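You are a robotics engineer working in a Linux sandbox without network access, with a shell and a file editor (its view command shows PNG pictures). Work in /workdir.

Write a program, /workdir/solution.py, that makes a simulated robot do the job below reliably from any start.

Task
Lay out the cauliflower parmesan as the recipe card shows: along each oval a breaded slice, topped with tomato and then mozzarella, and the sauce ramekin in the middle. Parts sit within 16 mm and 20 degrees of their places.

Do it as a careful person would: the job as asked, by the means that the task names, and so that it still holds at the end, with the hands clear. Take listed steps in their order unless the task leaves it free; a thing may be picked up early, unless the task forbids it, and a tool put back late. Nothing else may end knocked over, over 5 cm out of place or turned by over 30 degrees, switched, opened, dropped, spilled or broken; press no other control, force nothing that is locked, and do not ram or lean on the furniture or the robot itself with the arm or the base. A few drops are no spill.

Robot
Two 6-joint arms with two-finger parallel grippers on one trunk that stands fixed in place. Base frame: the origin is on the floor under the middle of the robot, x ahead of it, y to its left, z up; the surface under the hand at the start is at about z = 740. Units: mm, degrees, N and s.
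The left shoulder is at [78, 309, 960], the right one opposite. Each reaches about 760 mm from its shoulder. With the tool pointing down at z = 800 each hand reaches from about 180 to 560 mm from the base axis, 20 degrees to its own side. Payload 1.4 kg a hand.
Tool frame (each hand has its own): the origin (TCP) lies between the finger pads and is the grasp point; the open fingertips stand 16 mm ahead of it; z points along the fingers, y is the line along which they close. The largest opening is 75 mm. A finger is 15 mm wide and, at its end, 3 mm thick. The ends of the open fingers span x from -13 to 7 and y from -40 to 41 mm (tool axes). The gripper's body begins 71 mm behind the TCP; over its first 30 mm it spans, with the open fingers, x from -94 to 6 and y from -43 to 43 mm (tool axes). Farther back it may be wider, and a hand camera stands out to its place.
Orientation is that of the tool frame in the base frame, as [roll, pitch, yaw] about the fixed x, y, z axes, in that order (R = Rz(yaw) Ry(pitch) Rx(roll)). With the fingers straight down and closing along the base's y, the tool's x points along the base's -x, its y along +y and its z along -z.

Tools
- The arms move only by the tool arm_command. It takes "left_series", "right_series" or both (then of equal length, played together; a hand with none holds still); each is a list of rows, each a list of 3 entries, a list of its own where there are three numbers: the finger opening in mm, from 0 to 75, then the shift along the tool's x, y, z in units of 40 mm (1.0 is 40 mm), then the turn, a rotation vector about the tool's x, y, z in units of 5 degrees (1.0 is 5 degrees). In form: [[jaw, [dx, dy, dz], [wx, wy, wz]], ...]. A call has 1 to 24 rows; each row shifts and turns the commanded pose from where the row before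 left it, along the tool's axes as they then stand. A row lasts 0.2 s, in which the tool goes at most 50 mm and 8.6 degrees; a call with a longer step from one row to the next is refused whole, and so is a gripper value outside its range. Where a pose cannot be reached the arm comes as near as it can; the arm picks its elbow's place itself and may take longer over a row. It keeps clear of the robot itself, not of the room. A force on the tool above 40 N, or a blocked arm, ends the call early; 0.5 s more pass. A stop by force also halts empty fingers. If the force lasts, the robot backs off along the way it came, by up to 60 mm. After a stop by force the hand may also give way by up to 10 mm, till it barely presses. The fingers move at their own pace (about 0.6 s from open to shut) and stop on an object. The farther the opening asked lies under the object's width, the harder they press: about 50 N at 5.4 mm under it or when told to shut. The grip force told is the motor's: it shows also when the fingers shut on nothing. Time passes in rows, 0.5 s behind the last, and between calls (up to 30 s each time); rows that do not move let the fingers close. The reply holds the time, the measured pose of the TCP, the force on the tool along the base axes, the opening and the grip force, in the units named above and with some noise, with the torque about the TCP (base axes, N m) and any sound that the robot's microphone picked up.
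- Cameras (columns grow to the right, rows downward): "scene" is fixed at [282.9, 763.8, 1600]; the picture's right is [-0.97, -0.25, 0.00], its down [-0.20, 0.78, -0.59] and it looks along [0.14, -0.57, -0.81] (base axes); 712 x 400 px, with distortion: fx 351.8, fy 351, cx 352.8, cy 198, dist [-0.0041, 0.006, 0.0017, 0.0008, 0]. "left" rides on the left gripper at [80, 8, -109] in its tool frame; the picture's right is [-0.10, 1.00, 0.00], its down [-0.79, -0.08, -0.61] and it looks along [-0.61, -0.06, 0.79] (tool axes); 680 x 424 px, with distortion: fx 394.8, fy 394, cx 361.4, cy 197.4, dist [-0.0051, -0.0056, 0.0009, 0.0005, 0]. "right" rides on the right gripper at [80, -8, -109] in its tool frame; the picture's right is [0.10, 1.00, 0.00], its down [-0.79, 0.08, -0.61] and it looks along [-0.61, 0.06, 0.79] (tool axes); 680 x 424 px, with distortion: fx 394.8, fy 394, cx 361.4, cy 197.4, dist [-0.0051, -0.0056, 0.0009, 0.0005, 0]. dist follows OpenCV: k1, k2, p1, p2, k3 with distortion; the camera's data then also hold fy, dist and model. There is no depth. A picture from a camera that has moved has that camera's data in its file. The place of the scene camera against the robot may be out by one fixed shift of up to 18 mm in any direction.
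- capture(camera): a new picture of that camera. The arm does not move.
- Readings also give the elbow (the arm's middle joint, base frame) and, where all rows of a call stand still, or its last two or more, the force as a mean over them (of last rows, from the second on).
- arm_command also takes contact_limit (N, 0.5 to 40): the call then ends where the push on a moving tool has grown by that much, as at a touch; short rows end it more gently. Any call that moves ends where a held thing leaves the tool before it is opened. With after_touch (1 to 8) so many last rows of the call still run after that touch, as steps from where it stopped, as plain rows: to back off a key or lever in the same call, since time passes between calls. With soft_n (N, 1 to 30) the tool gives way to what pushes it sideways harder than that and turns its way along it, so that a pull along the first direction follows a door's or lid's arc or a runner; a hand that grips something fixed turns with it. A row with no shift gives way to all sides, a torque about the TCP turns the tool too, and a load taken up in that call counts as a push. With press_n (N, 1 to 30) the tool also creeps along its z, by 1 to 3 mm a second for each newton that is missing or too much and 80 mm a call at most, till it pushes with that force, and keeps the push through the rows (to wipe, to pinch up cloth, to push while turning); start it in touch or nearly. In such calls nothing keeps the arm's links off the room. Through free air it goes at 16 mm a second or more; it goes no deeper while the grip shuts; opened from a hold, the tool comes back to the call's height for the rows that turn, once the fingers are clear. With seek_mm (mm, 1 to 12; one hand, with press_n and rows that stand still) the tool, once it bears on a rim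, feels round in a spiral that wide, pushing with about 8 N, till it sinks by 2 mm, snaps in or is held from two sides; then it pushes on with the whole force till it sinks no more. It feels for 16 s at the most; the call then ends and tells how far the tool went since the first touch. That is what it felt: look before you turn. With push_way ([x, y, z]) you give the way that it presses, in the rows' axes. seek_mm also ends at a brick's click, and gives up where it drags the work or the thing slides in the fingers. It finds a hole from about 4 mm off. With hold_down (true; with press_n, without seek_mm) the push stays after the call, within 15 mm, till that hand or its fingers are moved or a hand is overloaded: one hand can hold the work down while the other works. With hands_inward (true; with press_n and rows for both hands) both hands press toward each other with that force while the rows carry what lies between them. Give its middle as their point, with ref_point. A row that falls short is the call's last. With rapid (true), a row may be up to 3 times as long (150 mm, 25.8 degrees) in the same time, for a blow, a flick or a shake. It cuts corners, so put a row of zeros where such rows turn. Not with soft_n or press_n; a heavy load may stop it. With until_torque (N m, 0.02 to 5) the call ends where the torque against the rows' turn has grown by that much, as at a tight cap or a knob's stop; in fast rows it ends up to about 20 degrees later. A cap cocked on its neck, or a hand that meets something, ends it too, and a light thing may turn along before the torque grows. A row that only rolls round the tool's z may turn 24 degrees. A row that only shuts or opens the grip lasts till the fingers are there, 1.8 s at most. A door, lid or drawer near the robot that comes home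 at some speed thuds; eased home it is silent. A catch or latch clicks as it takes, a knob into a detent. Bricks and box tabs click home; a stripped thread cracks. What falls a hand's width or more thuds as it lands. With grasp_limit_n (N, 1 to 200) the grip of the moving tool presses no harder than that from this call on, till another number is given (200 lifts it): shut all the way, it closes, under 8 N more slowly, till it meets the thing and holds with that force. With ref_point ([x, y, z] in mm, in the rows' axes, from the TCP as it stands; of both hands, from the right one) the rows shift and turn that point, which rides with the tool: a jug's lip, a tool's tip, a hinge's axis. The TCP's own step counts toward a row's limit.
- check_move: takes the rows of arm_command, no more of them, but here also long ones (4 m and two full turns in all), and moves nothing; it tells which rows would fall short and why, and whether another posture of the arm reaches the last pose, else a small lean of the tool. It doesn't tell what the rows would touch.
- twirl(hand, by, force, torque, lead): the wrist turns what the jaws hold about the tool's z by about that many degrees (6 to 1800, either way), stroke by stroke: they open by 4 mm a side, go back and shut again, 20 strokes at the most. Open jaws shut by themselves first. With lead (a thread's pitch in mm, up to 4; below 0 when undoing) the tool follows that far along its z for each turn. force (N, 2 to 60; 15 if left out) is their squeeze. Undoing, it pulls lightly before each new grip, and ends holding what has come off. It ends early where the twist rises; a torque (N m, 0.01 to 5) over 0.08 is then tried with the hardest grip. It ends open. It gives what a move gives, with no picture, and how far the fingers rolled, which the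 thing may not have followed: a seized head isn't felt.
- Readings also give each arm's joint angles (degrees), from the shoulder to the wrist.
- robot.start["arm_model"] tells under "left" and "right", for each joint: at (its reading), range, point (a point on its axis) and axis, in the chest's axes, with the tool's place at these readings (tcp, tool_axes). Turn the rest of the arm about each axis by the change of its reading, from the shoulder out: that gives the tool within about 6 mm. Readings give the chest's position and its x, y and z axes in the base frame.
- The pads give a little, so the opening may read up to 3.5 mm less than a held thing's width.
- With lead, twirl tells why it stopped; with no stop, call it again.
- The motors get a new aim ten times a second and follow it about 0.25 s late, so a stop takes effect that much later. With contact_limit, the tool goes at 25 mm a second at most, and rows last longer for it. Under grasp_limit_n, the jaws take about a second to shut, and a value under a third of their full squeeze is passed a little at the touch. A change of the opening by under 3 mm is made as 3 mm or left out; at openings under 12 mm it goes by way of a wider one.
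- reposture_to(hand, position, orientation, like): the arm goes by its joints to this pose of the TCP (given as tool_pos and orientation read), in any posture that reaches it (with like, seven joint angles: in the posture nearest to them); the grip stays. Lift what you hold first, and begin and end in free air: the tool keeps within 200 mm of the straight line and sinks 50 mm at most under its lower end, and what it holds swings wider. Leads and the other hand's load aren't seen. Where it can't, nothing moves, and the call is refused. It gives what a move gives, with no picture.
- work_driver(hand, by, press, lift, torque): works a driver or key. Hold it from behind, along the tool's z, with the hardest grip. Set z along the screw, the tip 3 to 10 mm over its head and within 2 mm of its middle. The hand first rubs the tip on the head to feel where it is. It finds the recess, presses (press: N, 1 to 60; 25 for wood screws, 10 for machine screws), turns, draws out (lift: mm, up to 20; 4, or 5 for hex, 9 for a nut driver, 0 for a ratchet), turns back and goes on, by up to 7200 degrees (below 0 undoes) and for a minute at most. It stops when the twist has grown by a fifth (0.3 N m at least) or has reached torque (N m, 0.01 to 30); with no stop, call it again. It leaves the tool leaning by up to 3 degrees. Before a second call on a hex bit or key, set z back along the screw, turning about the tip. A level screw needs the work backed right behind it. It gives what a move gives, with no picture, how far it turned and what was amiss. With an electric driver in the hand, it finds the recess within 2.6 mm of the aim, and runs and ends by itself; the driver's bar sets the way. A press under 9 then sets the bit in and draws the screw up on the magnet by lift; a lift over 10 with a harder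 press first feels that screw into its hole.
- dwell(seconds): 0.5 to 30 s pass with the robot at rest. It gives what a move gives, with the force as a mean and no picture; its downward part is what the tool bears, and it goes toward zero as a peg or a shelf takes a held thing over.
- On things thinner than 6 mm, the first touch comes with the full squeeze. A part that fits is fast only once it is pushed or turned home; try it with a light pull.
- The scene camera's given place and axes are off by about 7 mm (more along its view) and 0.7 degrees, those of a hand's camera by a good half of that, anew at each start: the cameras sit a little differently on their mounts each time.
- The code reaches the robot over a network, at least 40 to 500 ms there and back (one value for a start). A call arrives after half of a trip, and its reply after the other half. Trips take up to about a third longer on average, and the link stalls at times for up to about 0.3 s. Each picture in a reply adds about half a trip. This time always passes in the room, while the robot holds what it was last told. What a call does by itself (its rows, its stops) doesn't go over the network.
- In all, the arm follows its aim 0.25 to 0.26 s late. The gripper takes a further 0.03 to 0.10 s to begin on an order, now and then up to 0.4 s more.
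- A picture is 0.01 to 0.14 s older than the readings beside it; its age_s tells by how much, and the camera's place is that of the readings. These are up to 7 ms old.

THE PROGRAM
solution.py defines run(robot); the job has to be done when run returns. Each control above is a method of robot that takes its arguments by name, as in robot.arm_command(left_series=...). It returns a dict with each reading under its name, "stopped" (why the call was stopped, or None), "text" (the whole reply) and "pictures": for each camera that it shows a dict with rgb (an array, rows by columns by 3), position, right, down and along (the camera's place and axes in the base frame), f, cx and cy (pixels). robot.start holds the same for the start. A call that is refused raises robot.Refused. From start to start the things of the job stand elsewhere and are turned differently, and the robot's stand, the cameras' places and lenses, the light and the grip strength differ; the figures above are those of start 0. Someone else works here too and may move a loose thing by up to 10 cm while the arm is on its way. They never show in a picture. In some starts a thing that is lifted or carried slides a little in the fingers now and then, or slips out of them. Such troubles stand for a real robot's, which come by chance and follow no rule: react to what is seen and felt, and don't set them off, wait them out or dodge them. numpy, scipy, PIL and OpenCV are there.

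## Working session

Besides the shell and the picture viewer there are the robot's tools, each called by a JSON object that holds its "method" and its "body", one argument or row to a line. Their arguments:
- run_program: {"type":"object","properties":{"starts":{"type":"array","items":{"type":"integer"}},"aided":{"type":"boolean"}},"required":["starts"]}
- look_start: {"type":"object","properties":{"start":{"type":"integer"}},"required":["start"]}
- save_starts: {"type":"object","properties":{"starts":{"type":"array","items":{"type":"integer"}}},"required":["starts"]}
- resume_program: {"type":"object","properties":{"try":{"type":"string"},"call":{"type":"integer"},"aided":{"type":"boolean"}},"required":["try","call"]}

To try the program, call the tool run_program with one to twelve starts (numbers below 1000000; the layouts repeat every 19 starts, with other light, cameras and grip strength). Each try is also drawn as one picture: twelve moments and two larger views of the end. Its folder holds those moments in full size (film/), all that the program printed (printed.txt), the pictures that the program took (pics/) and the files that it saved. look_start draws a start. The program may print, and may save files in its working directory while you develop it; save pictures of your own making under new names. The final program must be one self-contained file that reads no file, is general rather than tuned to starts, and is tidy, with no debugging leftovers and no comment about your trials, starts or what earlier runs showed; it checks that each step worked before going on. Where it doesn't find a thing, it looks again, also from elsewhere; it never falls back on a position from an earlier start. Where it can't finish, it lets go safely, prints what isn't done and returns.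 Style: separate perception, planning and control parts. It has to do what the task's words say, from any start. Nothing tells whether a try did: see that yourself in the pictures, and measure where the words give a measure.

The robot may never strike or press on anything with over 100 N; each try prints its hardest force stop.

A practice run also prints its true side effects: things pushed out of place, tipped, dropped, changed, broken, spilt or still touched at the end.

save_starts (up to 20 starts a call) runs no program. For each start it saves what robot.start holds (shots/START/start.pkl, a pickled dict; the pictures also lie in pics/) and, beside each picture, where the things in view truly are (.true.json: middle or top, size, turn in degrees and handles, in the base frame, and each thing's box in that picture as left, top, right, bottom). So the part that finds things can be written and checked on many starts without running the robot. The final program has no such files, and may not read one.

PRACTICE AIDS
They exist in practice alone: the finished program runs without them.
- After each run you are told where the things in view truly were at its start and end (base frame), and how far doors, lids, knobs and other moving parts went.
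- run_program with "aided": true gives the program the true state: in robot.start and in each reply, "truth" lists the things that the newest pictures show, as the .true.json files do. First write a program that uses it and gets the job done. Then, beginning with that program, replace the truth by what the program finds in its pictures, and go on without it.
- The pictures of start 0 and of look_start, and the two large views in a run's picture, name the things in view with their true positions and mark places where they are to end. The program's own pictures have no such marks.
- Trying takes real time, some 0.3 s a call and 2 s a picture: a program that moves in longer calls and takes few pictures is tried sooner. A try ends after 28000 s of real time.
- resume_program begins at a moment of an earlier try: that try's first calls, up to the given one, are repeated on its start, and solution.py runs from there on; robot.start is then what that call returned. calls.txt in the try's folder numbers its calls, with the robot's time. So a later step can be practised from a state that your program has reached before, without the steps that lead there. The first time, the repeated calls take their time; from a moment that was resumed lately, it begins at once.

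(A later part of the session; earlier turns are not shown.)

```bash
cd /workdir && ls && wc -l src/*.py && cat src/p0_head.py src/p1_things.py src/p2_kin.py
```

```text
ana1.py
ana2.py
build.py
cam.py
ctl0.py
ed.py
ev.py
fing.py
fing2.py
kin.py
kin2.py
lib.py
logs.py
pics
pnp.py
runs
shots
solution.py
src
src_v1
src_v2
start0
t1.py
t10.py
t11.py
t12.py
t13.py
t14.py
t15.py
t16.py
t17.py
t18.py
t19.py
t2.py
t20.py
t21.py
t22.py
t23.py
t24.py
t25.py
t26.py
t27.py
t28.py
t3.py
t4.py
t5.py
t6.py
t7.py
t8.py
t9.py
tmp
tools_view.py
  108 src/dev.py
   32 src/p0_head.py
  177 src/p1_things.py
  224 src/p2_kin.py
  140 src/p3_view.py
  209 src/p4_sheet.py
  149 src/p5_parts.py
  277 src/p6_plan.py
  215 src/p7_control.py
  356 src/p8_job.py
 1887 total
"""Lay out the cauliflower parmesan as the recipe card shows.

The card's order is kept: four breaded slices, four tomato slices, four mozzarella
slices, then the ramekin. The arms' readings are some degrees off, so each arm first
calibrates itself on the pattern that is printed on the baking sheet. Every part is
looked at just before it is gripped, and again after it is let go; its place is looked
at just before it is set down. After any surprise the table is surveyed anew.

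Sections: the things, kinematics, perception, planning, control, the job.
Units: mm, degrees, N, in the robot's base frame.
"""
import itertools
from dataclasses import dataclass, replace

import cv2
import numpy as np
from scipy.ndimage import map_coordinates
from scipy.optimize import least_squares, linear_sum_assignment
from scipy.spatial.transform import Rotation


class Surprise(Exception):
    """Something is not as it was thought to be; `where` is the place to look at."""

    def __init__(self, message, where=None):
        super().__init__(message)
        self.where = where


class Failure(Exception):
    """The job cannot go on."""


# ======================================================================================
# The things
# ======================================================================================

TABLE_Z = 740.0
FLOOR_Z = 744.0     # inside the trays and the sheet
RIM_Z, RIM_WIDTH = 754.0, 9.0
SHEET_SIZE, TRAY_SIZE = (304.0, 224.0), (330.0, 240.0)
OVAL_CENTRES = np.array([(88.0, 50.0), (88.0, -50.0), (-88.0, 50.0), (-88.0, -50.0)])
OVAL_AXES, CIRCLE_RADIUS = (49.05, 35.1), 31.1


def circle(radius, count=40):
    angles = np.arange(count) * 2 * np.pi / count
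    return radius * np.column_stack([np.cos(angles), np.sin(angles)])


def grid(half_x, half_y, step):
    """Offsets on a centred grid."""
    xs, ys = (np.arange(-(half // step), half // step + 0.5) * step for half in (half_x, half_y))
    return np.array(np.meshgrid(xs, ys)).reshape(2, -1).T


@dataclass(eq=False)
class Pan:
    """The baking sheet or a tray."""
    size: tuple
    xy: np.ndarray
    yaw: float

    def place(self, local):
        return self.xy + turned(local, self.yaw)

    def local(self, xy):
        return turned(xy - self.xy, -self.yaw)

    def depth(self, xy):
        """How far points lie inside the outer edge."""
        return (np.array(self.size) / 2 - np.abs(self.local(xy))).min(-1)

    def area(self, step):
        return self.place(grid(self.size[0] / 2, self.size[1] / 2, step))


@dataclass(frozen=True)
class Cue:
    """How a thing is told from its ground."""
    channel: tuple              # mix of log red, green and blue in which it is the brighter
    contrast: float             # a clear edge in that channel
    shows_side: bool = True     # its side wall looks like its top


@dataclass(frozen=True, eq=False)
class Kind:
    """A kind of thing: an upright prism, how it looks, and how it is gripped."""
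    name: str
    count: int
    outline: np.ndarray         # counter-clockwise, about its middle
    height: float
    cues: tuple
    round: bool = True
    width: float = 0.0          # between the fingers
    grip_force: float = 4.0     # food keeps a dent from 7 N on
    squash: float = 0.0         # how far it may be squeezed, if it is soft
    tip_height: float = 1.5     # of the fingertips over its foot
    heft: float = 1.0           # its weight against that of a slice


# A slice of cauliflower narrows toward its stem, at -x.
SLICE_OUTLINE = np.array([
    (43.5, -1), (43.5, 7.5), (41.5, 15.5), (37.5, 21.5), (31, 23.5), (24, 24), (16.5, 25.5), (9, 27), (1.5, 26),
    (-6, 23.5), (-14, 21), (-21.5, 19), (-29, 16), (-35, 13.5), (-40, 9), (-42.5, 2), (-43.5, -4.5),
    (-41.5, -11), (-37, -15.5), (-29.5, -18), (-21.5, -19.5), (-13.5, -21), (-5.5, -22.5), (2.5, -23.5),
    (10.5, -25), (18.5, -27), (26, -25.5), (32, -22), (38, -17), (41.5, -9.5)])

SLICE = Kind("breaded slice", 4, SLICE_OUTLINE, 18, (Cue((0.6, 0.4, -1), 0.25),), round=False, width=55, tip_height=3)
RAW_SLICE = replace(SLICE, name="unbreaded slice", count=1)
TOMATO = Kind("tomato slice", 4, circle(25.1), 11, (Cue((1, -1, 0), 0.3),), width=50.5, squash=2.5, heft=0.4)
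MOZZARELLA = Kind("mozzarella slice", 4, circle(20.1), 11, (Cue((0, 0.7, 0.3), 0.08, False), Cue((0.5, 0.5, -1), 0.04)),
                  width=41, grip_force=3, heft=0.3)
RAMEKIN = Kind("sauce ramekin", 1, circle(28), 36, (Cue((-1.3, 1, 0), 0.15),),
               width=56, grip_force=20, tip_height=13, heft=2)
LAYERS = (SLICE, TOMATO, MOZZARELLA)
RECIPE = LAYERS + (RAMEKIN,)


@dataclass(eq=False)
class Thing:
    """A thing where it lies, or the place where one belongs."""
    kind: Kind
    xy: np.ndarray
    yaw: float = 0.0
    z: float = FLOOR_Z      # of its foot
    score: float = 1.0      # how clearly it was seen
    redness: float = 0.0
    tries: int = 0          # how often it has been set on its place
    doubts: int = 0         # how often it was not seen from between the fingers

    @property
    def top(self):
        return self.z + self.kind.height

    @property
    def outline(self):
        return self.xy + turned(self.kind.outline, self.yaw)

    @property
    def body(self):
        return np.vstack([at_height(self.outline[::3], z) for z in (self.z, self.top)])

    def distance(self, other):
        return float(np.linalg.norm(self.xy - other.xy))

    def lies_at(self, other):
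        self.xy, self.yaw, self.z = other.xy, other.yaw, other.z

    def gap(self, xy):
        """About how far points lie outside its outline, seen from above."""
        local = turned(xy - self.xy, -self.yaw)
        length, breadth = self.kind.outline.max(0)
        beyond = np.maximum(np.abs(local[..., 0]) - 1.2 * (length - breadth), 0)
        return np.hypot(beyond, local[..., 1]) - breadth - 1


class World:
    """What is known of the table."""

    def __init__(self):
        self.sheet, self.trays, self.things = None, [], []

    @property
    def pans(self):
        return self.trays + ([self.sheet] if self.sheet else [])

    def of_kind(self, *kinds):
        return [thing for thing in self.things if thing.kind in kinds]

    def ground(self, xy):
        return np.where(np.max([pan.depth(xy) for pan in self.pans], 0) > 0, FLOOR_Z, TABLE_Z)

    def above(self, thing):
        return [other for other in self.things if other.z > thing.z + 5 and thing.gap(other.outline).min() < -3]

    def under(self, place):
        """The thing that a place lies on, if any."""
        return next((other for other in self.things
                     if abs(other.top - place.z) < 3 and other.gap(place.xy) < 0), None)

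    def pan_under(self, xy):
        return next((pan for pan in self.pans if pan.depth(xy) > 0), None)

    def things_after(self, pan, moved):
        """Copies of the things as they lie when a pan takes another pose and its load goes along."""
        return [replace(thing, xy=moved.place(pan.local(thing.xy)), yaw=thing.yaw + moved.yaw - pan.yaw)
                if pan.depth(thing.xy) > 0 else thing for thing in self.things]

    def move(self, pan, moved):
        for thing, after in zip(self.things, self.things_after(pan, moved)):
            thing.lies_at(after)
        pan.xy, pan.yaw = moved.xy, moved.yaw

    def clearance(self, points, level, ignore):
        """How far points are from the rims and things that stand higher than `level`."""
        xy, z = points[..., :2], points[..., 2]
        solids = [(np.abs(pan.depth(xy) - RIM_WIDTH / 2) - RIM_WIDTH / 2, RIM_Z) for pan in self.pans]
        solids += [(thing.gap(xy), thing.top) for thing in self.things if thing is not ignore]
        return np.min([np.where(top > level + 1, np.maximum(gap, z - top), np.inf) for gap, top in solids], 0)

    def leeway(self, points):
        """How far points are from the card, which leans back behind the pans."""
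        ys = np.arange(-900.0, 901.0, 20.0)
        known = np.vstack([pan.area(8.0) for pan in self.pans] + [np.zeros((1, 2))])
        far_edge = np.where(np.abs(known[:, 1] - ys[:, None]) < 40, known[:, 0], 0).max(1)
        limit = np.interp(points[..., 1], ys, np.maximum(far_edge + 5, 430)) + 0.35 * (points[..., 2] - TABLE_Z)
        return limit - points[..., 0]


# ======================================================================================
# Kinematics
# ======================================================================================
# Joint angles are kept in one convention for both arms: base turn, shoulder, elbow,
# wrist pitch, wrist swing, roll. All functions here work on stacks of poses.

SIDES = {"left": 1, "right": -1}
POINTING_DOWN = np.diag([-1.0, 1.0, -1.0])
SHOULDER_OUT, UPPER_ARM, FOREARM, WRIST_DROP = 20.0, 264.0, (245.0, 60.0), 74.0
WRIST_TO_TCP = np.array([44.0, 0.0, 166.3])
ELBOW = 2
JOINT_LOW = np.array([-100.0, -80.0, 26.0, -86.0, -86.0, -116.0])
JOINT_HIGH = np.array([100.0, 116.0, 173.0, 86.0, 86.0, 116.0])


def turn(axis, degrees):
    """Rotation matrices about base axis 0, 1 or 2."""
    angle = np.radians(degrees)
    i, j = (axis + 1) % 3, (axis + 2) % 3
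    matrix = np.zeros(np.shape(angle) + (3, 3))
    matrix[..., axis, axis] = 1
    matrix[..., i, i] = matrix[..., j, j] = np.cos(angle)
    matrix[..., j, i] = np.sin(angle)
    matrix[..., i, j] = -np.sin(angle)
    return matrix


def from_vector(degrees):
    return Rotation.from_rotvec(np.radians(degrees)).as_matrix()


def to_vector(matrix):
    return np.degrees(Rotation.from_matrix(matrix).as_rotvec())


def transposed(matrix):
    return np.swapaxes(matrix, -1, -2)


def apply(matrix, vector):
    return np.einsum("...ij,...j->...i", matrix, vector)


def wrap(degrees, period=360.0):
    return (degrees + period / 2) % period - period / 2


def heading(degrees):
    """Level unit vectors."""
    return turn(2, degrees)[..., :2, 0]


def turned(xy, degrees):
    return xy @ turn(2, degrees)[:2, :2].T


def at_height(xy, z):
    xy = np.asarray(xy, float)
    return np.concatenate([xy, np.broadcast_to(z, xy.shape[:-1])[..., None]], -1)


def bearing(xy):
    return np.degrees(np.arctan2(xy[..., 1], xy[..., 0]))


def hand_axes(yaw, lean):
    """Tool axes with a level closing line and the fingers leaning toward the heading `yaw`."""
    return turn(2, yaw) @ turn(1, -np.asarray(lean, float)) @ POINTING_DOWN


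def hand_pose(point, yaw, lean):
    """A pose of the hand is x, y and z of the TCP, yaw and lean."""
    return np.stack(np.broadcast_arrays(*np.moveaxis(point, -1, 0), yaw, lean), -1)


def frame(pose):
    return pose[..., :3], hand_axes(pose[..., 3], pose[..., 4])


def nearest_pose(point, axes):
    yaw = bearing(axes[:2, 1]) - 90
    return hand_pose(point, yaw, np.degrees(np.arctan2(axes[:2, 2] @ heading(yaw), -axes[2, 2])))


def at_least(pose, z):
    return np.maximum(pose, [-np.inf, -np.inf, z, -np.inf, -np.inf])


def carried(points, pose):
    """Where points of the tool frame are at these poses."""
    point, axes = frame(pose)
    return point[..., None, :] + points @ transposed(axes)


def from_hand(points, pose):
    """Where points lie in the tool frame at these poses."""
    point, axes = frame(pose)
    return (points - point[..., None, :]) @ axes


def arm_base(side):
    return np.array([60.0, 300.0 * side, 960.0])


def forward(joints, side):
    q = np.moveaxis(joints, -1, 0)
    axes = turn(2, q[0])
    point = arm_base(side) + axes @ [SHOULDER_OUT, 0, 0]
    for angle, link in ((q[1], [0, 0, UPPER_ARM]), (q[2] - 90, [FOREARM[0], 0, FOREARM[1]]),
                        (q[3] - 90, [0, 0, -WRIST_DROP])):
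        axes = axes @ turn(1, angle)
        point = point + axes @ link
    axes = axes @ turn(0, q[4]) @ turn(2, q[5]) @ POINTING_DOWN
    return point + axes @ WRIST_TO_TCP, axes


def inverse(point, axes, side):
    """Joint angles of a tool pose; where it is too far, those of the stretched arm."""
    wrist = point - axes @ WRIST_TO_TCP - arm_base(side)
    base = bearing(wrist)
    rest = turn(2, -base) @ axes @ POINTING_DOWN
    pitch = np.arctan2(rest[..., 0, 2], rest[..., 2, 2])
    out = np.hypot(wrist[..., 0], wrist[..., 1]) - SHOULDER_OUT + WRIST_DROP * np.sin(pitch)
    up = wrist[..., 2] + WRIST_DROP * np.cos(pitch)
    forearm = np.hypot(*FOREARM)
    cosine = (out ** 2 + up ** 2 - UPPER_ARM ** 2 - forearm ** 2) / (2 * UPPER_ARM * forearm)
    bend = np.arccos(np.clip(cosine, -1, 1))
    shoulder = np.arctan2(out, up) - np.arctan2(forearm * np.sin(bend), UPPER_ARM + forearm * np.cos(bend))
    elbow = bend + np.arctan2(FOREARM[1], FOREARM[0])
    others = [shoulder, elbow, pitch + np.pi - shoulder - elbow,
              np.arcsin(np.clip(-rest[..., 1, 2], -1, 1)), np.arctan2(rest[..., 1, 0], rest[..., 1, 1])]
    return np.stack([base] + [np.degrees(angle) for angle in others], -1)


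def joint_room(joints):
    """Degrees left to the nearest joint limit; below zero where out of reach."""
    return np.minimum(joints - JOINT_LOW, JOINT_HIGH - joints).min(-1)


def body_room(points):
    """How far points are from the robot's mast, its shoulder plate and the posts that the arms stand on."""
    x, y, z = points[..., 0], np.abs(points[..., 1]), points[..., 2]
    mast = np.hypot(x, y) - 110
    plate = np.max([x - 195, y - 470, z - 878, 815 - z], 0)
    post = np.maximum(np.hypot(x - 60, y - 300) - 98, z - 1050)
    return np.min([mast, plate, post], 0)


def levers(joints):
    """How strongly a weight in the hand bears on shoulder, elbow, wrist pitch and wrist swing."""
    q = np.moveaxis(np.radians(joints), -1, 0)
    forearm = np.sin(q[1] + q[2] - 0.24)
    return np.stack([np.sin(q[1]) + 0.6 * forearm, forearm, 0.6 * np.sin(q[1] + q[2] + q[3]), -0.4 * np.sin(q[4])], -1)


def read_pose(reply, hand):
    axes = Rotation.from_euler("xyz", reply[hand + "_orientation"], degrees=True).as_matrix()
    return np.array(reply[hand + "_tool_pos"], float), axes


def read_camera(picture):
    axes = np.column_stack([picture["right"], picture["down"], picture["along"]])
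    return np.array(picture["position"], float), Rotation.from_matrix(axes).as_matrix()


class ArmModel:
    """Where the tool and its camera truly are, given the motors' angles.

    The errors are six joint offsets, the shift and turn of the camera on its mount,
    and how much four joints yield to the weight of the hand.
    """

    USUAL = np.array([0.0] * 12 + [0.3, 0.2, 1.0, 0.6])
    SPREAD = np.array([1, 1.2, 1.2, 2, 2, 2.5, 4, 4, 4, 0.35, 0.35, 0.35, 0.4, 0.4, 0.5, 0.5])
    BACKLASH = np.array([0.16, 0.06, 0.0, 0.08, 0.13, 0.1])

    def __init__(self, hand, start):
        self.hand, self.side = hand, SIDES[hand]
        self.errors = self.USUAL.copy()
        tool, tool_axes = read_pose(start, hand)
        camera, camera_axes = read_camera(start["pictures"][hand])
        self.given_mount = tool_axes.T @ (camera - tool), tool_axes.T @ camera_axes

    def mount(self, errors=None):
        """The camera's place and axes in the tool frame."""
        errors = self.errors if errors is None else errors
        return self.given_mount[0] + errors[6:9], from_vector(errors[9:12]) @ self.given_mount[1]

    def joints_at(self, picture):
        camera, camera_axes = read_camera(picture)
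        axes = camera_axes @ self.given_mount[1].T
        return inverse(camera - axes @ self.given_mount[0], axes, self.side)

    @staticmethod
    def _deviation(joints, errors):
        deviation = np.zeros_like(joints) + errors[:6]
        deviation[..., 1:5] += levers(joints) * errors[12:]
        return deviation

    def tool(self, joints, drive=0.0, errors=None):
        """`drive` is the way, from -1 to 1, in which each joint has last been turned."""
        errors = self.errors if errors is None else errors
        return forward(joints + self._deviation(joints, errors) - self.BACKLASH * drive, self.side)

    def camera(self, joints, drive=0.0, errors=None):
        point, axes = self.tool(joints, drive, errors)
        shift, mount_axes = self.mount(errors)
        return point + axes @ shift, axes @ mount_axes

    def joints_for(self, point, axes):
        """The motors' angles that truly bring the tool to this pose."""
        true = inverse(point, axes, self.side)
        return true - self._deviation(true - self.errors[:6], self.errors)

    def shifted(self, joints, way):
        """The motors' angles that shift the TCP a short way; only base, shoulder and wrist pitch turn."""
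        free, goal = np.eye(6)[[0, 1, 3]], self.tool(joints)[0] + way
        for _ in range(4):
            here = self.tool(joints)[0]
            slopes = self.tool(joints + free)[0] - here
            joints = joints + np.linalg.solve(slopes @ slopes.T + 0.1 * np.eye(3), slopes @ (goal - here)) @ free
        return joints
```

```bash
cd /workdir && cat src/p3_view.py src/p4_sheet.py
```

```text
# ======================================================================================
# Perception: pictures
# ======================================================================================

# The edge that a finger shows to its camera, as (x, outward from the opening, z) in the tool frame.
FINGER_EDGE = np.array([(6.5, 16.9, -35), (6.5, 8.1, -15), (6.5, 5.4, -3), (5.7, 2.85, 16),
                        (5.7, 0.2, 16), (-5.5, 0, 16), (-23, 0.1, -5), (-38, 1.5, -20)])
FINGER_ROOT = np.array([(-60, 2, -40), (-20, 2, -75), (6.5, 27, -75), (6.5, 25, -50)])
PALM = np.array([(8, -62, -62), (8, 62, -62), (8, 62, -100), (8, -62, -100)])


def on_finger(points, opening, sign):
    return points * [1, sign, 1] + [0, sign * opening / 2, 0]


def sample(image, pixels):
    """Bilinear look-up at any array of (column, row); NaN outside the picture."""
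    return map_coordinates(image, [pixels[..., 1], pixels[..., 0]], order=1, cval=np.nan)


class Lens:
    def __init__(self, picture):
        self.focal = np.array([picture["f"], picture.get("fy", picture["f"])])
        self.middle = np.array([picture["cx"], picture["cy"]])
        self.distortion = np.array(picture.get("dist", np.zeros(5)))
        self.shape = np.shape(picture["rgb"])[:2]

    def project(self, points, position, axes):
        local = (points - position) @ axes
        depth = np.maximum(local[..., 2], 1.0)
        x, y = local[..., 0] / depth, local[..., 1] / depth
        k1, k2, p1, p2, k3 = self.distortion
        r2 = np.minimum(x * x + y * y, 2.0)
        gain = 1 + r2 * (k1 + r2 * (k2 + r2 * k3))
        xy = np.clip(x * y, -1, 1)
        bent = np.stack([x * gain + 2 * p1 * xy + p2 * (r2 + 2 * np.minimum(x * x, 2)),
                         y * gain + 2 * p2 * xy + p1 * (r2 + 2 * np.minimum(y * y, 2))], -1)
        return bent * self.focal + self.middle

    def normals(self, points, tangents, position, axes):
        """Pixels of the points of a curve, and the curve's unit normals in the picture."""
        pixels = self.project(points, position, axes)
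        along = self.project(points + 0.2 * tangents, position, axes) - pixels
        along /= np.linalg.norm(along, axis=-1, keepdims=True) + 1e-9
        return pixels, np.stack([-along[..., 1], along[..., 0]], -1)

    def hidden(self, mount, opening, load):
        """1 at the pixels that the gripper and its load (points in the tool frame) cover, else 0."""
        mask = np.zeros(self.shape, np.uint8)
        finger = np.vstack([FINGER_EDGE, FINGER_ROOT])
        for shape in (on_finger(finger, opening, 1), on_finger(finger, opening, -1), PALM, load):
            if shape is not None:
                corners = np.round(np.clip(self.project(shape, *mount), -3000, 3000)).astype(np.int32)
                cv2.fillPoly(mask, [cv2.convexHull(corners) if shape is load else corners], 1)
        return cv2.dilate(mask, np.ones((9, 9), np.uint8)).astype(np.float32)


def plainness(offsets):
    """From 0 to 1: how well a camera shows what lies at these offsets from it; near and steep is best."""
    distance = np.linalg.norm(offsets, axis=-1)
    return np.clip((-offsets[..., 2] / distance - 0.3) / 0.5, 0, 1) * np.clip((720 - distance) / 500, 0, 1) ** 0.5


class View:
    """A hand camera's picture, with the arm's state. What the gripper hides is NaN in all channels."""

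    def __init__(self, picture, model, drive, opening, load=None):
        self.model, self.drive, self.opening, self.load = model, drive, opening, load
        self.lens = Lens(picture)
        self.joints = model.joints_at(picture)
        self.rgb = np.asarray(picture["rgb"])
        self.logs = np.log(cv2.GaussianBlur(self.rgb.astype(np.float32), (0, 0), 0.9) + 8)
        self.refresh()

    def refresh(self):
        """Take over the newest calibration."""
        self.position, self.axes = self.model.camera(self.joints, self.drive)
        self.hidden = self.lens.hidden(self.model.mount(), self.opening, self.load)
        self.channels = {}

    def project(self, points):
        return self.lens.project(points, self.position, self.axes)

    def channel(self, weights):
        """A mix of the logarithms of red, green and blue; a step in it is the same in sun and shade."""
        if weights not in self.channels:
            self.channels[weights] = np.where(self.hidden > 0, np.nan, self.logs @ np.float32(weights))
        return self.channels[weights]

    def shows(self, points):
        """How plainly it shows these points; 0 where it doesn't."""
        return (sample(self.hidden, self.project(points)) < 0.5) * plainness(points - self.position)

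    def behind(self, points, things):
        """Which points are covered by any of the things."""
        covered = np.zeros(len(points), bool)
        for thing in things:
            for z in np.linspace(thing.z, thing.top, 3):
                share = (z - points[:, 2:]) / (self.position[2] - points[:, 2:])
                crossing = points + share * (self.position - points)
                covered |= (share[:, 0] >= 0) & (thing.gap(crossing[:, :2]) < 1)
        return covered


def locate_fingers(views):
    """Where the TCP lies in the camera's frame, from the fingers' edges in views of a bright ground."""
    view = views[-1]
    bright = np.mean([v.rgb.max(2) / np.percentile(v.rgb.max(2), 90) for v in views], 0)
    bright = np.log(cv2.GaussianBlur(bright, (0, 0), 0.8) + 0.12)
    position, axes = view.model.given_mount
    points, tangents = [], []
    for sign in (1, -1):
        corners = on_finger(FINGER_EDGE, view.opening, sign)
        for start, end, count in zip(corners, corners[1:], (6, 6, 8, 4, 4, 8, 4)):
            points += [start + (end - start) * (k + 1) / (count + 1) for k in range(count)]
            tangents += [sign * (end - start) / np.linalg.norm(end - start)] * count
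    points, tangents = np.array(points), np.array(tangents)

    _, outward = view.lens.normals(points, tangents, position, axes)
    shifts = np.array(list(itertools.product(range(-12, 13), range(-12, 13), range(-12, 13, 2)))) @ axes.T
    pixels = view.lens.project(points - shifts[:, None], position, axes)
    contrast = sample(bright, pixels + 2.5 * outward) - sample(bright, pixels - 2.5 * outward)
    shift = shifts[np.tanh(contrast / 0.6).mean(1).argmax()]

    for reach in (5, 3, 3):
        pixels, outward = view.lens.normals(points, tangents, position + shift, axes)
        steps = np.arange(-reach - 1, reach + 1.01, 0.25)
        profile = np.exp(sample(bright, pixels[:, None] + steps[:, None] * outward[:, None]))
        slope = profile[:, 8:] - profile[:, :-8]
        weight = np.clip(slope - 0.6 * slope.max(1, keepdims=True), 0, None) + 1e-9
        edges = pixels + (weight @ steps[4:-4] / weight.sum(1))[:, None] * outward

        def misfit(trial):
            return ((view.lens.project(points, position + trial, axes) - edges) * outward).sum(1)

        fit = least_squares(misfit, shift, loss="cauchy", f_scale=0.7)
        shift = fit.x
    return -axes.T @ (position + shift) if np.mean(np.abs(fit.fun) < 1) > 0.7 else None


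# ======================================================================================
# Perception: the sheet's pattern, and calibration on it
# ======================================================================================

def pattern_lines(count=60):
    """Points and tangents of the lines printed on the sheet, in its own frame."""
    around = heading(np.arange(count) * 360.0 / count)
    rings = [(centre, OVAL_AXES) for centre in OVAL_CENTRES] + [((0, 0), (CIRCLE_RADIUS,) * 2)]
    points = np.vstack([centre + around * axes for centre, axes in rings])
    tangents = np.vstack([turned(around, 90) * axes for _, axes in rings])
    return points, tangents / np.linalg.norm(tangents, axis=1, keepdims=True)


PATTERN, PATTERN_TANGENTS = pattern_lines()


@dataclass
class Sighting:
    """A camera's pose in the sheet's frame, and how firmly the picture fixes it."""
    model: ArmModel
    joints: np.ndarray
    drive: np.ndarray
    position: np.ndarray
    axes: np.ndarray
    firmness: np.ndarray
    count: int
    share: float
    stay: int = 0

    def sheet(self, near_yaw):
        """The sheet's pose by the arm's present calibration."""
        position, axes = self.model.camera(self.joints, self.drive)
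        to_base = axes @ self.axes.T
        yaw = near_yaw + wrap(bearing(to_base[:2, 0]) - near_yaw)
        return Pan(SHEET_SIZE, (position - to_base @ self.position)[:2], yaw)


# How far the camera may be from where it is thought to be, in the sheet's frame: shift and turn.
UNCALIBRATED, CALIBRATED = np.array([15, 15, 15, 3, 3, 3.0]), np.array([6, 6, 2, 0.3, 0.3, 1.5])


def fit_pattern(view, sheet, slack, things=()):
    """Fit the camera's pose to the printed lines, beginning where `sheet` would show them."""
    green = view.channel((0, 1, 0))
    to_sheet = turn(2, -sheet.yaw)
    first = to_sheet @ (view.position - at_height(sheet.xy, FLOOR_Z)), to_sheet @ view.axes
    keep = ~view.behind(at_height(sheet.place(PATTERN), FLOOR_Z), things)
    points, tangents = at_height(PATTERN[keep], 0.0), at_height(PATTERN_TANGENTS[keep], 0.0)
    change = np.zeros(6)

    def pose(trial):
        return first[0] + trial[:3], from_vector(trial[3:]) @ first[1]

    for reach, scale in ((14, 4.0), (10, 2.5), (6, 1.5), (4, 0.8), (3, 0.5)):
        pixels, normals = view.lens.normals(points, tangents, *pose(change))
        steps = np.arange(-reach - 4, reach + 4.01, 0.5)
        profile = sample(green, pixels[:, None] + steps[:, None] * normals[:, None])
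        depth = np.nan_to_num(np.minimum(profile[:, :-16], profile[:, 16:]) - profile[:, 8:-8], nan=-1.0)
        steps = steps[8:-8]
        liking = np.minimum(depth, 0.3) + 0.1 * depth - 0.1 * np.abs(steps) / reach
        best = steps[liking.argmax(1)]
        near = np.where(np.abs(steps - best[:, None]) <= 2.5, depth, -1.0)
        weight = np.clip(near - 0.5 * near.max(1, keepdims=True), 0, None) + 1e-9
        found = near.max(1) > 0.07
        if found.sum() < 20:
            return None
        lines = (pixels + (weight @ steps / weight.sum(1))[:, None] * normals)[found]

        def misfit(trial):
            return ((view.lens.project(points[found], *pose(trial)) - lines) * normals[found]).sum(1)

        for _ in range(4):
            error = misfit(change)
            slope = np.column_stack([(misfit(change + 0.01 * unit) - error) / 0.01 for unit in np.eye(6)])
            trust = 1 / (scale ** 2 + error ** 2) ** 2 * scale ** 2
            firmness = 0.3 * slope.T @ (trust[:, None] * slope)
            prior = np.diag(1 / slack ** 2)
            change -= np.linalg.solve(firmness + prior, 0.3 * slope.T @ (trust * error) + prior @ change)

    count = int((np.abs(misfit(change)) < 1).sum())
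    in_sight = np.isfinite(profile).all(1).sum()
    return Sighting(view.model, view.joints, view.drive, *pose(change), firmness, count, count / max(in_sight, 1))


def sheet_guesses(view, around, half, yaws, count=4):
    """The sheet's poses whose pattern best matches thin dark lines on a light ground."""
    step = 3.0
    green = np.nan_to_num(view.channel((0, 1, 0)), nan=0.0)
    ground = cv2.morphologyEx(green, cv2.MORPH_CLOSE, cv2.getStructuringElement(cv2.MORPH_ELLIPSE, (9, 9)))
    light = (ground > np.percentile(green[view.hidden == 0], 95) - 1.1) & (view.hidden == 0)
    lines = cv2.GaussianBlur(np.clip((ground - green - 0.06) / 0.15, 0, 1) * light, (0, 0), 1.5)
    places = around + grid(half + 160, half + 160, step)
    places = places.reshape(round(len(places) ** 0.5), -1, 2)
    from_above = np.nan_to_num(sample(lines.astype(np.float32), view.project(at_height(places, FLOOR_Z))))
    from_above = cv2.GaussianBlur(from_above, (0, 0), 1.3) - cv2.GaussianBlur(from_above, (0, 0), 4.0)
    guesses = []
    for yaw, scale in itertools.product(yaws, (0.92, 1.0, 1.08)):
        stencil = np.zeros((121, 121), np.float32)
        np.add.at(stencil, tuple(np.round(turned(PATTERN, yaw) * scale / step).astype(int).T[::-1] + 60), 1)
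        match = cv2.filter2D(from_above, -1, stencil, borderType=cv2.BORDER_CONSTANT)
        best = np.unravel_index(match.argmax(), match.shape)
        guesses.append((match[best], Pan(SHEET_SIZE, places[best], yaw)))
    return [sheet for _, sheet in sorted(guesses, key=lambda guess: -guess[0])[:count]]


def best_sighting(view, guesses, slack, things=(), least=50):
    """The fit that finds most of the lines, if it finds enough of them."""
    fits = [fit_pattern(view, sheet, slack, things) for sheet in guesses]
    good = [fit for fit in fits if fit and fit.count >= least and fit.share > 0.65]
    return max(good, key=lambda fit: fit.count, default=None)


class Calibration:
    """Fits both arms' errors and the sheet's pose to all sightings of the pattern.

    The time between two moves of the sheet is a stay; each stay has a pose of its own.
    Landmarks, things seen from several sides, carry the fit to where the sheet is not.
    """

    NOISE = np.diag([0.7, 0.7, 0.7, 0.13, 0.13, 0.13]) ** 2
    MOVED = 30.0

    def __init__(self, models):
        self.models = list(models)
        self.sightings, self.stays, self.fingers, self.landmarks = [], [], {}, []

    @property
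    def sheet(self):
        return Pan(SHEET_SIZE, self.stays[-1][:2], self.stays[-1][2]) if self.stays else None

    def count(self, model):
        return sum(sighting.model is model for sighting in self.sightings)

    def add_fingers(self, model, tcp_in_camera):
        self.fingers[model] = tcp_in_camera
        self._adopt(self._solve(self.sightings, self.stays))

    def add_landmarks(self, tracks):
        """Each track is one round thing, as a list of the views of one arm with what they found."""
        for track in tracks:
            z = track[0][1].z + track[0][1].kind.height / 2
            rows = [(view.joints, view.drive, (at_height(found.xy, z) - view.position) @ view.axes)
                    for view, found in track]
            self.landmarks.append((track[0][0].model, z, *(np.array(column) for column in zip(*rows))))
        self._adopt(self._solve(self.sightings, self.stays))

    def add(self, sighting):
        seen = sighting.sheet(self.stays[-1][2] if self.stays else -45.0)
        sightings = self.sightings + [sighting]
        sighting.stay = len(self.stays)
        fit = self._solve(sightings, self.stays + [np.r_[seen.xy, seen.yaw]])
        if self.stays:
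            sighting.stay -= 1
            unmoved = self._solve(sightings, self.stays)
            if 2 * (unmoved.cost - fit.cost) < self.MOVED:
                fit = unmoved
            else:
                sighting.stay += 1
        self.sightings = sightings
        self._adopt(fit)

    def _adopt(self, fit):
        errors, stays = self._split(fit.x)
        for model, own in zip(self.models, errors):
            model.errors = own
        self.stays = list(stays)

    def _split(self, unknowns):
        size = len(self.models) * len(ArmModel.USUAL)
        return unknowns[:size].reshape(len(self.models), -1), unknowns[size:].reshape(-1, 3)

    def _whitener(self, firmness):
        values, vectors = np.linalg.eigh(np.linalg.solve(np.eye(6) + firmness @ self.NOISE, firmness))
        return (vectors * np.sqrt(np.clip(values, 0, None))).T

    def _solve(self, sightings, stays):
        groups = []
        for model in self.models:
            rows = [(s.joints, s.drive, s.position, s.axes, self._whitener(s.firmness), s.stay)
                    for s in sightings if s.model is model]
            groups.append([np.array(column) for column in zip(*rows)])

        def misfit(unknowns):
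            all_errors, poses = self._split(unknowns)
            parts = []
            for model, errors, group in zip(self.models, all_errors, groups):
                parts.append((errors - model.USUAL) / model.SPREAD)
                if model in self.fingers:
                    shift, axes = model.mount(errors)
                    parts.append((-axes.T @ shift - self.fingers[model]) / [0.3, 0.3, 0.6])
                if group:
                    joints, drive, seen_position, seen_axes, whitener, stay = group
                    position, axes = model.camera(joints, drive, errors)
                    to_sheet = turn(2, -poses[stay, 2])
                    shift = apply(to_sheet, position - at_height(poses[stay, :2], FLOOR_Z)) - seen_position
                    spin = to_vector(to_sheet @ axes @ transposed(seen_axes))
                    parts.append(apply(whitener, np.hstack([shift, spin])).ravel())
            for model, z, joints, drive, rays in self.landmarks:
                position, axes = model.camera(joints, drive, all_errors[self.models.index(model)])
                rays = apply(axes, rays)
                reach = (z - position[:, 2:]) / rays[:, 2:]
                xy = position[:, :2] + reach * rays[:, :2]
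                parts.append(((xy - xy.mean(0)) * plainness(rays)[:, None]).ravel())
            return np.concatenate(parts)

        begin = np.concatenate([model.errors for model in self.models] + list(stays))
        return least_squares(misfit, begin, loss="soft_l1", f_scale=3.0, max_nfev=12, ftol=1e-4, x_scale="jac")
```

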